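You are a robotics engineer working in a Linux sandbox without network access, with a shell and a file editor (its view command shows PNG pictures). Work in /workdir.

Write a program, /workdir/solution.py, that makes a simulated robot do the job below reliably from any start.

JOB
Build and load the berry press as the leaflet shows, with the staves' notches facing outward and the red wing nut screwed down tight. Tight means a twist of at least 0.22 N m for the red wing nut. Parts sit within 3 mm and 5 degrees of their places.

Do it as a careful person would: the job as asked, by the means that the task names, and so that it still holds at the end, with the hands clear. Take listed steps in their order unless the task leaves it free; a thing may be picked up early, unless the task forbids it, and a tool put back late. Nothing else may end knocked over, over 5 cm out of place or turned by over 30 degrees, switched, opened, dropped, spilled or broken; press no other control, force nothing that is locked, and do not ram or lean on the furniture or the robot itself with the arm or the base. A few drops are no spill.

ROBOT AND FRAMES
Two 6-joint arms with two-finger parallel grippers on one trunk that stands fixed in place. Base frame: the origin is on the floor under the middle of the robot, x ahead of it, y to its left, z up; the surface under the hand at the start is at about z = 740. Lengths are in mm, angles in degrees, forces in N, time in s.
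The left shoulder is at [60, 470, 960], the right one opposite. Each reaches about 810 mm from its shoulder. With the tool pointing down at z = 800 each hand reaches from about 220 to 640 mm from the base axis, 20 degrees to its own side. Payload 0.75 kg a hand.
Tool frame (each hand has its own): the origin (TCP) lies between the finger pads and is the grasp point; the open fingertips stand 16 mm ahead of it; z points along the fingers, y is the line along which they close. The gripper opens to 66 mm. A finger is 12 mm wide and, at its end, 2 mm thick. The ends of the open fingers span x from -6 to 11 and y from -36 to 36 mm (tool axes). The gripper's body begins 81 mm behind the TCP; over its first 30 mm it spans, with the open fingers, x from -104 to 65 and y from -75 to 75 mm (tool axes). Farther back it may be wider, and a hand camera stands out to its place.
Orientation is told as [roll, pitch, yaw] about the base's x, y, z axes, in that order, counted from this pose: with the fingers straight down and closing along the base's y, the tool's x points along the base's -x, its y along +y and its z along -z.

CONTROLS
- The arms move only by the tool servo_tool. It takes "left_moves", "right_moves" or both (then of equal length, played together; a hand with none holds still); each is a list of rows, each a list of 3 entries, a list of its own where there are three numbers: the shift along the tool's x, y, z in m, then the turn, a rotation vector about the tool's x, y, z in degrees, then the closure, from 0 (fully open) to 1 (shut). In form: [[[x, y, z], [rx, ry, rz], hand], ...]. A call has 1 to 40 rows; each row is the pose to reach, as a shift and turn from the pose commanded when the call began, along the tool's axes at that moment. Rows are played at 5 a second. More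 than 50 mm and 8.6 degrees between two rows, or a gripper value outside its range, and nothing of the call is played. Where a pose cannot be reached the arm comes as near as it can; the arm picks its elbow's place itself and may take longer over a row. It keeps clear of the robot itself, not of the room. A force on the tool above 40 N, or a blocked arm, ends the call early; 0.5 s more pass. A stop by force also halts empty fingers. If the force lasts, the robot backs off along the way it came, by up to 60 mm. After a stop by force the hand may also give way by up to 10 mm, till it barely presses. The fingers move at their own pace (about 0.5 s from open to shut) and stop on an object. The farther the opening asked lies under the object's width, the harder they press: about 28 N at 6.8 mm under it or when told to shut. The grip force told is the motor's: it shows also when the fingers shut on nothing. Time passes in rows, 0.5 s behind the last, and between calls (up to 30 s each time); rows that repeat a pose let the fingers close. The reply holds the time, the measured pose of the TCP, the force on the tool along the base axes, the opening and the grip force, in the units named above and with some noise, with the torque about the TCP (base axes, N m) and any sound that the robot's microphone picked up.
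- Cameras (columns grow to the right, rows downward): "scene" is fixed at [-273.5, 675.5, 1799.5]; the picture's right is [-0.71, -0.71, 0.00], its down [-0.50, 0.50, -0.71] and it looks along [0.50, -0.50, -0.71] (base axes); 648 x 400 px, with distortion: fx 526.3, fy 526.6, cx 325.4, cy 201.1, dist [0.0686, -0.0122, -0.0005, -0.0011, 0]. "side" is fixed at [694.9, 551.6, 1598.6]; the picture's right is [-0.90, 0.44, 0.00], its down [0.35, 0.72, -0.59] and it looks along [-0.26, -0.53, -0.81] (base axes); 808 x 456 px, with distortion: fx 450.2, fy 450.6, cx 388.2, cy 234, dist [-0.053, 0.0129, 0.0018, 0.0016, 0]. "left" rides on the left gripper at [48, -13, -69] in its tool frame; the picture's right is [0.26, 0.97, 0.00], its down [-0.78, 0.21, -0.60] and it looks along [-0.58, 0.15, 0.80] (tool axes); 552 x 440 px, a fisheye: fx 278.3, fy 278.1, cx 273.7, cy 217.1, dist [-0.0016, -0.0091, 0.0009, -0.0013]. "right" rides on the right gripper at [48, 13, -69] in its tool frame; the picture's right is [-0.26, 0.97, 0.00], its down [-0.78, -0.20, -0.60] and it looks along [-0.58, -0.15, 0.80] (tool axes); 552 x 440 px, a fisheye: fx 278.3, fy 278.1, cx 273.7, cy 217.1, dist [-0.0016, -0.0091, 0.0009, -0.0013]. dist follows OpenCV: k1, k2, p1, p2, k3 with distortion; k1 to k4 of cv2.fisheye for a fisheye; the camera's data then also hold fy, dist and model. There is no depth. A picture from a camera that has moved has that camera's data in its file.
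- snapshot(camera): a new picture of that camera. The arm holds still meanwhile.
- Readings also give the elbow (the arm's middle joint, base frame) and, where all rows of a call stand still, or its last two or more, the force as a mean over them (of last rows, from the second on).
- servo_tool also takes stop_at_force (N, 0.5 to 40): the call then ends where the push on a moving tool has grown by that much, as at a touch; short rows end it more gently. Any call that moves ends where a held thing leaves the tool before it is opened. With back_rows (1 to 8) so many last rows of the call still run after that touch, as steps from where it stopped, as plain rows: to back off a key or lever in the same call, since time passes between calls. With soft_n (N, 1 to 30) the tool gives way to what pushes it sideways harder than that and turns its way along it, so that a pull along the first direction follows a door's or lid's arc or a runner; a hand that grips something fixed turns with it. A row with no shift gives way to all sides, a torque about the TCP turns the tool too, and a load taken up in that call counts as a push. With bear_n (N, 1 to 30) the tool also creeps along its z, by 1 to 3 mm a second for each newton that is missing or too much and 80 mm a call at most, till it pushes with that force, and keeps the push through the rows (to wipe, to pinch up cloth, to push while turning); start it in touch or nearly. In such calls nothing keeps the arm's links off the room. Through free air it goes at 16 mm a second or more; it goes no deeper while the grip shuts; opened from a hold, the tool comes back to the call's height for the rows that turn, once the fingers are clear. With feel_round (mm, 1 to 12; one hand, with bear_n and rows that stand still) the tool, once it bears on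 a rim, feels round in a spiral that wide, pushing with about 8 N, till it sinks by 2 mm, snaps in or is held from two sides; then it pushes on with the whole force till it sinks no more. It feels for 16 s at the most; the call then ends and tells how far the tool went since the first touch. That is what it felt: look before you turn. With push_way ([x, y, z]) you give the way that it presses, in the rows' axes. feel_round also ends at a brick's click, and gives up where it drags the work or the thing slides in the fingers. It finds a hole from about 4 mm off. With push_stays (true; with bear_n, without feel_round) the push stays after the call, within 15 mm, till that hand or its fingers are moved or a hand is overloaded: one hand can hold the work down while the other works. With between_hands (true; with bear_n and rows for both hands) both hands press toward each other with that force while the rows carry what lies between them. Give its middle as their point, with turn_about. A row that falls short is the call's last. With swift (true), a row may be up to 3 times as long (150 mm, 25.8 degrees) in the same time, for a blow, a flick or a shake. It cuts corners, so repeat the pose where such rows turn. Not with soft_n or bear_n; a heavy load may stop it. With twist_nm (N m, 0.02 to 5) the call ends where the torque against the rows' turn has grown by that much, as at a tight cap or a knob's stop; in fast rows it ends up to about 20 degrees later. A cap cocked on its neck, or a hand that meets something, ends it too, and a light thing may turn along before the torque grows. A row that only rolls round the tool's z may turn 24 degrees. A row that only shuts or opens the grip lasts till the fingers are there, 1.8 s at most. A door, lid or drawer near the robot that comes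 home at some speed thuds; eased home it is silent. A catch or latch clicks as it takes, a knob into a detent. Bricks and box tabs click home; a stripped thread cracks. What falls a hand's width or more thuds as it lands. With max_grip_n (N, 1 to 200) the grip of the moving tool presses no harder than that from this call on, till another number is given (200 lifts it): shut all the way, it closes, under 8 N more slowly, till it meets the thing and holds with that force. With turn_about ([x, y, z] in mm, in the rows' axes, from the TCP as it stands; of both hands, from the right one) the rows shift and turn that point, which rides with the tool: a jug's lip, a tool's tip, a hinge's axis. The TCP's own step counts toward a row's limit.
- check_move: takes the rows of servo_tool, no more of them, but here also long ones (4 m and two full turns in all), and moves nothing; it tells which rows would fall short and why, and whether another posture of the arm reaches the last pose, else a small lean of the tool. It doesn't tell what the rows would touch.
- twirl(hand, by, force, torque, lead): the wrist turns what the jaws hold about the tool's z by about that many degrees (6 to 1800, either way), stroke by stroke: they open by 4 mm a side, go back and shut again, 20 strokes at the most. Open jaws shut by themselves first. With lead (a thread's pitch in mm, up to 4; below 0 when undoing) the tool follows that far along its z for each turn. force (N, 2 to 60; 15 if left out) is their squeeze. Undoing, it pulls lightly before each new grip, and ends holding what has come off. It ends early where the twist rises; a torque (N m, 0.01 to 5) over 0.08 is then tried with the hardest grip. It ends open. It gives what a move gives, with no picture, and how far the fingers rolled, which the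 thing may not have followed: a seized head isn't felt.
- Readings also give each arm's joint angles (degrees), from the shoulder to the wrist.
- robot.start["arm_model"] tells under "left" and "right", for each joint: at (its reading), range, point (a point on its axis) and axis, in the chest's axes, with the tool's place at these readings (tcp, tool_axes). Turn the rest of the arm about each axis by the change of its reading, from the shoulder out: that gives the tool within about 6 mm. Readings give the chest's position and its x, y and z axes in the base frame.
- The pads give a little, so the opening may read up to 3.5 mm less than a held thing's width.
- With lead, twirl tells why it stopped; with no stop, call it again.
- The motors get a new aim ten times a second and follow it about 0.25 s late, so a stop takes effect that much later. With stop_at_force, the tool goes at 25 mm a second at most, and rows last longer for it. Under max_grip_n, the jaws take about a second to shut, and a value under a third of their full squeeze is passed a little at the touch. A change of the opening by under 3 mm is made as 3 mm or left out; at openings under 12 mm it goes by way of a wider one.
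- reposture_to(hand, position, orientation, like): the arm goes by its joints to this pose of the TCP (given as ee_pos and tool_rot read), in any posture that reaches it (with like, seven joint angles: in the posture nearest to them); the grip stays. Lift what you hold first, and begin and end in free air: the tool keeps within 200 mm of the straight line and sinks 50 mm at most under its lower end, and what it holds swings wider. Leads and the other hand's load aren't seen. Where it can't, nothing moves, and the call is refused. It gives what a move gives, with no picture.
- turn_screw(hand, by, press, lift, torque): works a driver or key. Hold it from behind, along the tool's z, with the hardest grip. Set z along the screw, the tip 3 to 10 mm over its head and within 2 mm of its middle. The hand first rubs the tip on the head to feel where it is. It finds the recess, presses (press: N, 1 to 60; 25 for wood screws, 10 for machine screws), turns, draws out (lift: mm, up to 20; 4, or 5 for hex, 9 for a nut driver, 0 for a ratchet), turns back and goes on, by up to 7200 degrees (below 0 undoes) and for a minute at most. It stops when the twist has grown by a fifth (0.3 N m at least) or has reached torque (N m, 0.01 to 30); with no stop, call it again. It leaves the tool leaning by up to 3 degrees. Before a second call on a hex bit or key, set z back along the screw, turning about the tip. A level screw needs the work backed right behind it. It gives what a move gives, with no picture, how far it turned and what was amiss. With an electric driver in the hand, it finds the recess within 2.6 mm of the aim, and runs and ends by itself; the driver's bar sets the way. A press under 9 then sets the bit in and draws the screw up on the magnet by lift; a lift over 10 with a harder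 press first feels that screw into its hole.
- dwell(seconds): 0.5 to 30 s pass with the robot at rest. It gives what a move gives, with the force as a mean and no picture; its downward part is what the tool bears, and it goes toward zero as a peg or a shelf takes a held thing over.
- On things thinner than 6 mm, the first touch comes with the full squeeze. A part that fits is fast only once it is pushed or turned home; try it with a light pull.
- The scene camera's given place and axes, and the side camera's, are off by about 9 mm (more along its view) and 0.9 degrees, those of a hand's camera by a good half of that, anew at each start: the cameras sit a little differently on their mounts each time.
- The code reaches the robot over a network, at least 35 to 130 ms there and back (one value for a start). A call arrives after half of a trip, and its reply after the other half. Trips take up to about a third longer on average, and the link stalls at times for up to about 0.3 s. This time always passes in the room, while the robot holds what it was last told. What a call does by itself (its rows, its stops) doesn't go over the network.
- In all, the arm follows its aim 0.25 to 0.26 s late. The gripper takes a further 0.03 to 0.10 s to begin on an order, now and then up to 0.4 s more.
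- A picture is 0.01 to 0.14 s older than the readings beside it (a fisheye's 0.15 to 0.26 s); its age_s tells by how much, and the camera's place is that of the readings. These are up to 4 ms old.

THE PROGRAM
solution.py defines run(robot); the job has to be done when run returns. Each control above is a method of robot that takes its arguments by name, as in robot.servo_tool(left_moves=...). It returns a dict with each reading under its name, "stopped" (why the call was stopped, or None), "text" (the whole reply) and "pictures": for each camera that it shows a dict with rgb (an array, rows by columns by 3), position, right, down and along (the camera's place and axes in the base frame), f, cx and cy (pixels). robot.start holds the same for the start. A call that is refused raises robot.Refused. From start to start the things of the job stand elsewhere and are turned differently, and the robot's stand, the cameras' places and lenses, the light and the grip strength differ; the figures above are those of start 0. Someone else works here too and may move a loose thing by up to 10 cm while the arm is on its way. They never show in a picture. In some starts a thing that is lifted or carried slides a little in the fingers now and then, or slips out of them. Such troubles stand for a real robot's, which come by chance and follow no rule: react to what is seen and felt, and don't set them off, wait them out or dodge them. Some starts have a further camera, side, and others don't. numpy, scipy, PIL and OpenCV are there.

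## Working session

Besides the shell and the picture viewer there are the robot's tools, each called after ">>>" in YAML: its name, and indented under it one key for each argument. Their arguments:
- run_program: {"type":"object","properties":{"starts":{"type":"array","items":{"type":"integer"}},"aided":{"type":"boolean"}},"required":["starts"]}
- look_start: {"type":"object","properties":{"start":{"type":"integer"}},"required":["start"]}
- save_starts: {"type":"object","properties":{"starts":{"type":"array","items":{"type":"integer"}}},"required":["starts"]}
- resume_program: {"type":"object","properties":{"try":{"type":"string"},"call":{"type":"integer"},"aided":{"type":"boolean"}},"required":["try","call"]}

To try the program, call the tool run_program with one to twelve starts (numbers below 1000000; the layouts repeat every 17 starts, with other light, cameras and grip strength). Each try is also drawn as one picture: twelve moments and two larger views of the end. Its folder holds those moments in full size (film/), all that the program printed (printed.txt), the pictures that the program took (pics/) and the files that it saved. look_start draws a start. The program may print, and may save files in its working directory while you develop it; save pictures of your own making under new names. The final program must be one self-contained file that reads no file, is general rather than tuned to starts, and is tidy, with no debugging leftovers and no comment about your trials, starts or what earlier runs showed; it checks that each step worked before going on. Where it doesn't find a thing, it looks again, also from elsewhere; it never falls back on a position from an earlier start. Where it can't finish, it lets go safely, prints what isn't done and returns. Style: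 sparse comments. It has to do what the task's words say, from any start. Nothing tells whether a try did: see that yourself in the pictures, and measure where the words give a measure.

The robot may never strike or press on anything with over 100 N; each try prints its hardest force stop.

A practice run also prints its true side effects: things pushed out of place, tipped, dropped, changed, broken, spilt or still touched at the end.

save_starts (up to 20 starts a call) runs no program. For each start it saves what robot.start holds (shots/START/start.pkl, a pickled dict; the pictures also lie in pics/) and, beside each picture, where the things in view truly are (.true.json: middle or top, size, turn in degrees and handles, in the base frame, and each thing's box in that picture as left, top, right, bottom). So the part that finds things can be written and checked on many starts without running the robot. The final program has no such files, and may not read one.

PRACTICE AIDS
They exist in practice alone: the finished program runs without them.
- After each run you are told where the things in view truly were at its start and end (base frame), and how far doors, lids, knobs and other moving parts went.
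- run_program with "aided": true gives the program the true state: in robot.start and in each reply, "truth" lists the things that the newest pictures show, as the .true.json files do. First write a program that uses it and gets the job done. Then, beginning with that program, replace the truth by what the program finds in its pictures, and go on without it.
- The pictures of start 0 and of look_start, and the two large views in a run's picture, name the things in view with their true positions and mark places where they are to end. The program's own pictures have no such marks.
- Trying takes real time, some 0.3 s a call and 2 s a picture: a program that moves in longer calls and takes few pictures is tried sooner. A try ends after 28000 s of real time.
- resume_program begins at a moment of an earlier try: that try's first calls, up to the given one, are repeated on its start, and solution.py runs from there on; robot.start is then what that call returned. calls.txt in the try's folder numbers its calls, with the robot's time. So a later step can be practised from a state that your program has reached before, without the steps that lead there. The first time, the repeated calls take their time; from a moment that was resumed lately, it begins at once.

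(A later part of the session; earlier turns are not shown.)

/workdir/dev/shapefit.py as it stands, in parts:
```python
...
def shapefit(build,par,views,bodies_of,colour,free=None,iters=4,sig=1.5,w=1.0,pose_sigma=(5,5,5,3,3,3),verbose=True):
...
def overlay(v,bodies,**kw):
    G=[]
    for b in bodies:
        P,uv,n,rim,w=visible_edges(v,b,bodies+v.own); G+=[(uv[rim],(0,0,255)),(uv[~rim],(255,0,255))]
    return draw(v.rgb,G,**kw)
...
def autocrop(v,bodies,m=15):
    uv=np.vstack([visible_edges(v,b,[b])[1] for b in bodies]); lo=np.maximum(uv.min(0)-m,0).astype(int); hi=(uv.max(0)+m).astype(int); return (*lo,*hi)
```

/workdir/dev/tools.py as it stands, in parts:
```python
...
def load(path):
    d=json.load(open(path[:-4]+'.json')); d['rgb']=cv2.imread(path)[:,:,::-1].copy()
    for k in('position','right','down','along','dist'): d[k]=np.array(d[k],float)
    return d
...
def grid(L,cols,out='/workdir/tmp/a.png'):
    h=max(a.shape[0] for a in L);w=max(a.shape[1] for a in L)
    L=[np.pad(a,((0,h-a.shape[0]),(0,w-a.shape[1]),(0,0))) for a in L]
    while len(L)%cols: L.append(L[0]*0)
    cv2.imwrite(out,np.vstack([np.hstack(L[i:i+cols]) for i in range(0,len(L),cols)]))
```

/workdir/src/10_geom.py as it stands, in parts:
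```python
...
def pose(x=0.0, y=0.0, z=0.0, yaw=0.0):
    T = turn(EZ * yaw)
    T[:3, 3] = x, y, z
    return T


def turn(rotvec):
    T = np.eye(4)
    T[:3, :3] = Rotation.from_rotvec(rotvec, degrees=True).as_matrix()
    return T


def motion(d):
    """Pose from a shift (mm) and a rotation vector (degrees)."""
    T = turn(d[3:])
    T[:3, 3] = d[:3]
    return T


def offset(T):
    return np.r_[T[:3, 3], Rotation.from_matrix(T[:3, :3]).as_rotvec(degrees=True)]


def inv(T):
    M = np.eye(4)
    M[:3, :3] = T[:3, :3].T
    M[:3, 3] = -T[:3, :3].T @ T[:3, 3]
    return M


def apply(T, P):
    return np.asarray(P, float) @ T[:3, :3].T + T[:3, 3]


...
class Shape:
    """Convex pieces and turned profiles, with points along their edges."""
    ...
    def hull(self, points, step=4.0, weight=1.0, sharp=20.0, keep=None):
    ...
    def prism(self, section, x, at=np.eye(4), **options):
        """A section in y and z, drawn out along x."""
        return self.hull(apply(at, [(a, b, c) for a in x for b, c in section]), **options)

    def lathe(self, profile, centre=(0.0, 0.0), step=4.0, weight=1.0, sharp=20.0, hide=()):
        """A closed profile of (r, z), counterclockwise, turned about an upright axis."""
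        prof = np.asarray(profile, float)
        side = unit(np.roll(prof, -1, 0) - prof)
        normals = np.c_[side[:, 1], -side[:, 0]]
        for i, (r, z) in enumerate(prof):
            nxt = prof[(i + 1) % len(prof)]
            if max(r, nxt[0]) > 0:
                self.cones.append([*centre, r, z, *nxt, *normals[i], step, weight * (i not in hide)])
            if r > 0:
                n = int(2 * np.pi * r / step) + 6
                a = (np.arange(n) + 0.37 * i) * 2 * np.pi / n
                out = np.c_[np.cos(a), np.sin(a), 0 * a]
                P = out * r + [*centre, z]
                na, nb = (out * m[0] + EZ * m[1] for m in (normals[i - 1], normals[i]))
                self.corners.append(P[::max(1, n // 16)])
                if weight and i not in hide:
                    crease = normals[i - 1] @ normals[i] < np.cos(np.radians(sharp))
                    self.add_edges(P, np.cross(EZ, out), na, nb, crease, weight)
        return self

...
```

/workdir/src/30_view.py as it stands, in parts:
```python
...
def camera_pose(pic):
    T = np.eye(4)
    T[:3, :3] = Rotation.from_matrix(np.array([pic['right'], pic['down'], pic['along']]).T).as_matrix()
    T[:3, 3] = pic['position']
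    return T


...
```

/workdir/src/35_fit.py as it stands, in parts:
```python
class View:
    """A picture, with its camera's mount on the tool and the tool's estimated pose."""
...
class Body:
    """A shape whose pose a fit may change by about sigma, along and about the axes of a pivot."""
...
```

```bash
cd /workdir/dev; cat > ../src/32_colours.py <<'E'


def above(x, level, soft):
    return np.clip((x - level) / (2 * soft) + 0.5, 0, 1)


COLOURS = {
    'green': lambda light, red, blue: above(-red, 0.1, 0.08),
    'dark': lambda light, red, blue: above(-light, -4.3, 0.25),
}
E
cat > f3.py <<'E'
from shapefit import *
def tool(r,side):
    T=np.eye(4); T[:3,:3]=Rotation.from_euler('xyz',r[side+'_tool_rot'],degrees=True).as_matrix()@np.diag([-1,1,-1]); T[:3,3]=r[side+'_ee_pos']; return T
def finger(sg,xn=11,xf=1.7,zt=16,ut=0,uo=2,xc=25.5,uc=4.5,oc=16,xb=-21,ub=5.5,za=-1.5,xa=5,xh=-14.5):
    u=lambda z: ut+(ub-ut)*(zt-z)/70
    s=Shape()
    P=[(xn,ut,zt),(xf,ut,zt),(xn,uo,zt),(xf,uo,zt),(xc,u(-42),-42),(xc,oc,-42),(xb,ub,-54),(xb,20,-54)]
    s.hull([(x,sg*y,z) for x,y,z in P],step=1.5,keep=lambda a,b:max(a[2],b[2])>0,sharp=120)
    return s
if __name__=='__main__':
    log=pickle.load(open('../runs/007_start0/log.pkl','rb'))
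    for e in log:
        if 'snap' in e and (e['snap']=='right' or np.random.rand()<.3): print(e['snap'],offset(inv(tool(e['L'],e['snap']))@camera_pose(e['pic'])),e['L'][e['snap']+'_gripper_width'])
    S={sg:finger(sg) for sg in(-1,1)}
    L=[];D={'left':[],'right':[]}
    for i in range(17):
        s=pickle.load(open(f'../shots/{i}/start.pkl','rb'))
        for side in D:
            pic=s['pictures'][side]; M=inv(tool(s,side))@camera_pose(pic); w=s[side+'_gripper_width']
            v=View(pic,np.eye(4),M); B=[Body(S[sg],pose(y=sg*w/2),0,'dark') for sg in S]
            fit(v,B,(3,3,3,.4,.4,.4),reach=30); D[side].append(offset(v.tool)); 
            print(i,side,offset(v.tool),[round(b.score,2) for b in B],offset(M)[:3])
            if i<2: L.append(overlay(v,B,s=1.4,flip=False,crop=(0,130,552,440)))
    for side in D: print(np.mean(D[side],0),np.std(D[side],0))
    grid(L,2)
E
python3 f3.py
```

```text
left [ 47.5  -12.44 -69.12 -31.03 -24.06  72.43] 65.9
left [ 48.22 -12.65 -69.24 -31.13 -23.93  72.41] 65.9
left [ 47.98 -12.55 -69.54 -31.24 -23.97  72.4 ] 65.9
right [ 48.87  13.5  -69.75 -25.75 -33.33 100.75] 0.0
right [ 48.87  13.5  -69.65 -25.71 -33.34 100.74] 10.1
right [ 48.81  13.28 -70.15 -25.62 -33.32 100.72] 20.2
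right [ 48.67  13.46 -69.85 -25.65 -33.35 100.73] 33.1
right [ 48.6   13.21 -69.69 -25.72 -33.29 100.76] 49.0
0 left [ 0.27 -1.64  0.71  0.17  0.31 -0.61] [np.float64(0.87), np.float64(0.89)] [ 48.08 -12.7  -69.48]
0 right [-1.04  0.72 -0.97 -1.16  0.46  0.44] [np.float64(0.9), np.float64(0.91)] [ 48.71  13.06 -69.83]
1 left [-3.1   1.52  5.29  0.36  0.18  0.99] [np.float64(0.81), np.float64(0.73)] [ 48.05 -12.66 -68.94]
1 right [-1.09  2.06 -2.94 -0.34  0.14  0.18] [np.float64(0.9), np.float64(0.88)] [ 48.56  13.52 -69.75]
2 left [ 1.1   0.83 -0.2   0.25  0.04 -0.79] [np.float64(0.83), np.float64(0.88)] [ 48.01 -12.2  -69.29]
2 right [-4.32  2.71  2.96 -0.37  0.05  0.33] [np.float64(0.86), np.float64(0.84)] [ 46.26  13.5  -70.04]
3 left [ 1.93  3.17  5.04 -0.19 -0.1   0.33] [np.float64(0.44), np.float64(0.6)] [ 46.83 -12.73 -69.16]
3 right [6.69 3.   3.02 0.   0.34 0.16] [np.float64(0.89), np.float64(0.75)] [ 47.29  11.36 -69.81]
4 left [ 1.08 -0.49  4.58  0.23  0.17  0.01] [np.float64(0.62), np.float64(0.81)] [ 47.53 -11.58 -69.13]
4 right [ 6.06  1.37 -2.93 -0.03  0.72 -0.03] [np.float64(0.92), np.float64(0.81)] [ 46.36  13.28 -69.99]
5 left [-0.67  0.93  5.91  0.27  0.38 -0.1 ] [np.float64(0.88), np.float64(0.89)] [ 47.32 -12.52 -68.99]
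5 right [ 3.63 -0.92  0.38 -0.69  0.18 -0.56] [np.float64(0.83), np.float64(0.73)] [ 46.57  11.49 -69.76]
6 left [4.08 0.95 0.77 0.17 0.46 0.1 ] [np.float64(0.68), np.float64(0.77)] [ 47.96 -12.22 -68.94]
6 right [ 6.61 -5.6   2.26  0.09  0.84  0.69] [np.float64(0.92), np.float64(0.84)] [ 47.48  14.09 -70.01]
7 left [ 5.84  2.49 -4.96  0.09  0.4   0.28] [np.float64(0.66), np.float64(0.69)] [ 47.38 -12.6  -68.89]
7 right [ 1.73  3.24  4.39 -0.62  0.21  0.57] [np.float64(0.83), np.float64(0.86)] [ 46.61  11.67 -69.82]
8 left [ 0.2   4.9   2.51 -0.1  -0.14  0.76] [np.float64(0.72), np.float64(0.7)] [ 47.43 -12.59 -68.91]
8 right [ 2.28  0.73  8.11 -0.23  0.63  0.16] [np.float64(0.91), np.float64(0.75)] [ 47.17  11.63 -69.92]
9 left [ 0.7  -0.05  3.93  0.55  0.2  -0.51] [np.float64(0.87), np.float64(0.92)] [ 47.41 -12.8  -69.4 ]
9 right [-3.96 -0.44  0.4  -0.25 -0.    0.18] [np.float64(0.88), np.float64(0.8)] [ 48.46  11.88 -69.47]
10 left [-1.17  1.39 -0.27  0.01  0.1  -0.13] [np.float64(0.86), np.float64(0.91)] [ 48.22 -13.04 -69.08]
10 right [ 4.97  1.43  6.75 -0.23  0.29  0.29] [np.float64(0.72), np.float64(0.27)] [ 46.05  11.15 -65.96]
11 left [ 0.6  -1.18  0.96  0.82  0.19 -0.33] [np.float64(0.83), np.float64(0.91)] [ 47.82 -13.38 -69.13]
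11 right [-1.95  4.92  3.21 -0.66  0.3   0.94] [np.float64(0.89), np.float64(0.86)] [ 48.89  12.02 -69.94]
12 left [3.36 4.21 1.28 0.21 0.23 0.97] [np.float64(0.7), np.float64(0.79)] [ 48.37 -12.9  -68.98]
12 right [-5.86  2.21  1.05 -0.62 -0.48  0.18] [np.float64(0.91), np.float64(0.85)] [ 48.54  13.61 -70.03]
13 left [-0.92  1.82  2.77 -0.05  0.77 -0.29] [np.float64(0.85), np.float64(0.91)] [ 48.32 -12.68 -69.13]
13 right [ 3.88 -2.16 -1.21 -0.37  0.85  0.77] [np.float64(0.92), np.float64(0.8)] [ 48.68  13.41 -69.86]
14 left [-2.62  5.4   7.27  0.03 -0.23 -0.2 ] [np.float64(0.91), np.float64(0.91)] [ 47.4  -12.4  -69.09]
14 right [-1.55 -0.11  8.46 -0.24  0.25  0.25] [np.float64(0.91), np.float64(0.87)] [ 47.17  11.61 -69.64]
15 left [ 3.23 -0.16  1.07  0.4   0.26  0.58] [np.float64(0.64), np.float64(0.84)] [ 47.38 -12.22 -69.06]
15 right [ 2.14 -2.17 -3.81 -0.09 -0.07  0.11] [np.float64(0.34), np.float64(0.62)] [ 46.38  13.18 -69.91]
16 left [ 5.33  0.44 -2.08  0.08  0.29  0.5 ] [np.float64(0.65), np.float64(0.78)] [ 47.51 -12.17 -69.32]
16 right [ 0.11  3.12 11.19 -0.57  0.12  0.62] [np.float64(0.92), np.float64(0.77)] [ 46.31  12.53 -69.77]
[1.13 1.44 2.03 0.19 0.21 0.09] [2.49 1.98 3.02 0.24 0.23 0.52]
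[ 1.08  0.83  2.37 -0.38  0.28  0.31] [3.82 2.49 4.21 0.31 0.33 0.34]
```

View /workdir/tmp/a.png

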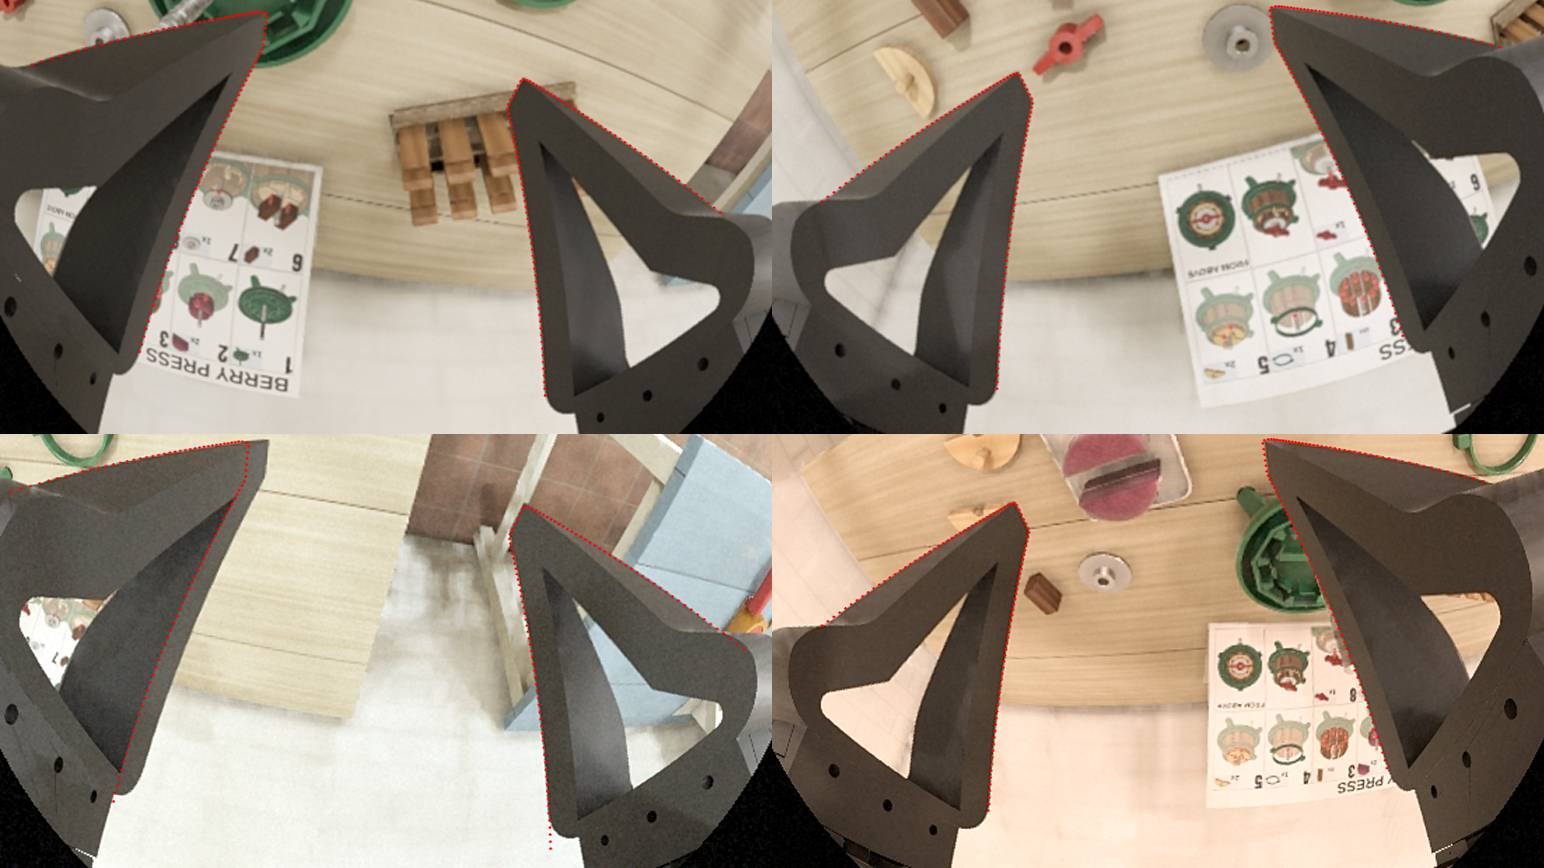

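```bash
cd /workdir/dev; python3 - <<'E'
p='/workdir/src/10_geom.py'; s=open(p).read()
s=s.replace("step, weight * (i not in hide)])","step, weight])")
open(p,'w').write(s)
E
cat > ../src/20_shapes.py <<'E'


def finger_shape(side):
    def points(rows):
        return [(x, side * y, z) for x, y, z in rows]
    blade = [(11, 0, 16), (1.7, 0, 16), (11, 2, 16), (1.7, 2, 16), (25.5, 4.6, -42), (25.5, 16, -42), (-21, 5.5, -54), (-21, 20, -54)]
    shape = Shape().hull(points(blade), step=1.5, sharp=120, keep=lambda a, b: max(a[2], b[2]) > 0)
    shape.cover = Shape().hull(points([(x + np.sign(x - 5), y + (1 if y in (2, 16, 20) else -1), z + 1) for x, y, z in blade]), weight=0)
    knuckle = [(26, -41), (29.5, -46), (31, -54), (28, -61), (22, -80), (-22, -80), (-22, -52)]
    shape.cover.hull(points([(x, y, z) for x, z in knuckle for y in (3.5, min(28, -0.44 * z))]), weight=0)
    return shape


FINGERS = {side: finger_shape(side) for side in (-1, 1)}


def fingers(width, **options):
    return [Body(FINGERS[side], pose(y=side * width / 2), **options) for side in (-1, 1)]
E
cat >> shapefit.py <<'E'
def toolpose(r,side):
    T=np.eye(4); T[:3,:3]=Rotation.from_euler('xyz',r[side+'_tool_rot'],degrees=True).as_matrix()@np.diag([-1,1,-1]); T[:3,3]=r[side+'_ee_pos']; return T
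NOM={'left':motion(np.array([47.7,-12.55,-69.1,-31.169,-23.951,72.437])),'right':motion(np.array([47.4,12.55,-69.85,-25.687,-33.353,100.797]))}
def mount_of(files,side):
    pics=[load(f) for f in files]; pic=dict(pics[0],rgb=np.max([p['rgb'] for p in pics],0))
    v=View(pic,np.eye(4),NOM[side]); B=fingers(65.9,colour='dark'); fit(v,B,(3,3,3,.4,.4,.4),reach=30); print(side,offset(v.tool),[b.score for b in B])
    return v.camera
_M={}
def view0(f,w=65.9):
    side='left' if 'left' in f else 'right'
    if side not in _M: _M[side]=mount_of(sorted(glob.glob(f'../runs/006_start0/pics/*{side}.png'))[::3],side)
    pic=load(f); return View(pic,camera_pose(pic)@inv(NOM[side]),_M[side],own=fingers(w,held=True,seen=0))
def delta(T,T0):
    P=pose(*T0[:3,3]); return offset(inv(P)@T@inv(T0)@P)
E
cat > base1.py <<'E'
from shapefit import *
def build(R=97,Rb=95,Ri=91,zt=62,zb=38,zf=48,A=77,At=74.5,Ai=70.5,zd=70,zc=65,Li=50.5,Lt=52,Lo=54,zl=65,zlc=61,lw=9.5,rw=8,rwt=6,rl=43,zr=56,rs=6.5,zs=216,dw=15.5,dwt=18,di=58,dit=60,zw=70,zwc=66,do=72):
    s=Shape()
    s.lathe([(0,zb),(Rb,zb),(R,zt),(Ri,zt),(Ri,zf),(0,zf)],hide=(4,))
    s.lathe([(0,zr),(rs,zr),(rs,zs-3),(rs-2,zs),(0,zs)],hide=(1,))
    t=np.tan(np.radians(18))
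    for k in range(10):
        at=pose(yaw=18+36*k)
        s.hull(apply(at,[(r,sg*r*t,z) for sg in(-1,1) for r,z in((A,zf),(A,zd),(At,zd),(Ai,zc),(Ai,zf))]),keep=lambda a,b:min(a[2],b[2])>zf+1 and abs(a[2]-b[2])<.1)
        s.hull(apply(at,[(r,sg*lw,z) for sg in(-1,1) for r,z in((Li,zf),(Li,zl),(Lt,zl),(Lo,zlc),(Lo,zf))]))
        half=[(r,y,z) for r,y,z in ((di,dw,zf),(di,dw,zwc),(do,dw,zf),(do,dw,zwc),(dit,dwt,zw),(do,dwt,zw))]
        P=apply(pose(yaw=-18),half); P=np.vstack([P,P*[1,-1,1]])
        s.hull(apply(pose(yaw=36*k),P),keep=lambda a,b:min(a[2],b[2])>zf+1)
    s.prism([(-rw,zf),(rw,zf),(rwt,zr),(-rwt,zr)],(-rl,rl))
    return s
import inspect
def defaults(f): return {k:v.default for k,v in inspect.signature(f).parameters.items()}
if __name__=='__main__':
    fs=[f'../runs/007_start0/pics/{n:03d}_left.png' for n in (8,14,18,29,3,6,12,20,26)]+[f'../runs/006_start0/pics/{n:03d}_left.png' for n in (3,6,17,20)]+[f'../runs/006_start0/pics/{n:03d}_right.png' for n in (0,48)]
    B=pose(381.5,19,740,-84); S=build(); V=[]; T0=[]
    for f in fs:
        best=None
        for d in ([0,0,0],[0,2.5,0],[0,-2.5,0],[2.5,0,0],[-2.5,0,0],[0,0,2.5],[0,0,-2.5]):
            v=view0(f); t0=v.tool; v.tool=v.tool@turn(d); b=Body(S,B,0,'green'); fit(v,[b],(6,6,6,3,3,3),reach=20)
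            if best is None or b.score>best[0]: best=(b.score,v)
        V.append(best[1]); T0.append(t0)
    par=defaults(build)
    par=shapefit(build,par,V,[[B]]*len(V),'green',free=[k for k in par if k not in('R','zs')],iters=6,w=1.5,sig=3)
    par=shapefit(build,par,V,[[B]]*len(V),'green',free=[k for k in par if k not in('R','zs')],iters=5,w=.8)
    for f,v,t in zip(fs,V,T0): print(f[-22:],delta(v.tool,t),offset(inv(t)@v.tool))
    S=build(**par); b=Body(S,B); pickle.dump((par,[v.tool for v in V],fs),open('base.pkl','wb'))
    grid([overlay(v,[b],s=2.4,crop=autocrop(v,[b])) for v in (V[0],V[1],V[11],V[3])],2)
E
python3 base1.py
```

```text
left [ 0.63 -1.69  0.65  0.21  0.4  -0.65] [np.float64(0.8884750570133496), np.float64(0.8705312093971127)]
right [ 0.2   1.27 -0.94 -1.06  0.43  0.37] [np.float64(0.8027818669681204), np.float64(0.8976108987958195)]
scores [0.57 0.62 0.65 0.55 0.69 0.69 0.68 0.56 0.54 0.57 0.55 0.45 0.46 0.63 0.52]
Rb=94.04(0.21), Ri=91.59(0.10), zt=62.15(0.53), zb=38.05(0.58), zf=49.49(0.56), A=76.58(0.10), At=76.06(0.10), Ai=70.79(0.12), zd=70.36(0.53), zc=65.62(0.55), Li=51.38(0.09), Lt=52.14(0.13), Lo=55.27(0.11), zl=65.50(0.53), zlc=62.03(0.60), lw=9.98(0.10), rw=9.18(0.14), rwt=6.36(0.13), rl=45.71(0.25), zr=55.65(0.56), rs=6.85(0.10), dw=15.47(0.17), dwt=16.51(0.11), di=57.93(0.21), dit=61.15(0.27), zw=70.57(0.53), zwc=66.52(0.60), do=72.41(0.15)
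scores [0.6  0.66 0.68 0.56 0.7  0.7  0.71 0.57 0.55 0.6  0.55 0.44 0.45 0.62 0.53]
Rb=93.39(0.26), Ri=91.63(0.10), zt=62.28(0.42), zb=37.87(0.50), zf=50.02(0.46), A=76.51(0.11), At=76.40(0.11), Ai=70.20(0.14), zd=70.19(0.42), zc=65.26(0.46), Li=51.21(0.11), Lt=51.80(0.16), Lo=55.59(0.12), zl=65.82(0.43), zlc=61.44(0.51), lw=9.95(0.10), rw=9.20(0.16), rwt=6.30(0.14), rl=45.82(0.28), zr=55.90(0.47), rs=6.97(0.11), dw=15.40(0.21), dwt=16.31(0.13), di=57.79(0.23), dit=61.76(0.34), zw=70.76(0.43), zwc=67.05(0.51), do=72.34(0.17)
art0/pics/008_left.png [-5.92 -3.12 -1.46 -2.56 -3.36 -0.12] [ 1.95 -6.54  0.49 -0.74 -4.13  0.53]
art0/pics/014_left.png [-0.37 -6.82 -0.15 -0.66 -2.08  0.32] [-6.62 -1.13  1.21 -2.01 -0.89  0.01]
art0/pics/018_left.png [-3.05 -6.17 -0.99 -0.92 -1.89  0.55] [-6.69  1.59  0.98 -2.04  0.49 -0.55]
art0/pics/029_left.png [-15.01  20.95 -10.02  -6.2   -4.64   1.59] [ 25.33 -11.01   1.41  -3.79  -6.93  -0.31]
art0/pics/003_left.png [ 1.19 -6.23  0.03 -0.75 -2.22  0.29] [-5.14 -3.63  0.83 -1.05 -2.11 -0.12]
art0/pics/006_left.png [ 1.39 -5.13  0.05 -0.19 -2.21  0.1 ] [-1.4  -5.13  0.17  0.16 -2.21 -0.14]
art0/pics/012_left.png [ 2.69 -3.79 -0.7   0.14 -2.15 -0.03] [-2.69 -3.78  0.71 -0.14 -2.15  0.04]
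art0/pics/020_left.png [ 1.25  0.53 -3.78 -1.91 -0.8   0.48] [ 2.43  0.57  3.15 -1.89 -0.95  0.16]
art0/pics/026_left.png [-1.48 20.59 -2.06 -3.19 -2.42 -1.41] [18.62  9.02 -1.5  -0.22 -3.97  1.49]
art0/pics/003_left.png [-5.2  -2.72 -1.21 -2.45 -3.38 -0.24] [ 1.73 -5.72  0.4  -0.74 -4.06  0.68]
art0/pics/006_left.png [-11.26  -4.25  -1.92  -1.54  -1.32  -1.23] [  4.27 -11.33  -1.43   0.85  -2.03   0.89]
art0/pics/017_left.png [-11.81   4.9    0.51   0.47  -1.88   1.4 ] [ 8.08 -5.64 -8.17 -2.2  -0.92  0.18]
art0/pics/020_left.png [-9.05  8.42  3.24  2.81 -5.7  -5.62] [  6.29  -2.14 -10.92  -0.55  -1.38   8.35]
rt0/pics/000_right.png [  5.03 -13.72 -12.33   3.3   -1.46   2.74] [ -5.1  -13.63  12.4   -3.26  -1.5   -2.76]
rt0/pics/048_right.png [ -8.44 -21.4    0.59   2.48  -2.05   1.57] [20.23  4.52 -9.98  0.78 -2.8  -2.09]
```

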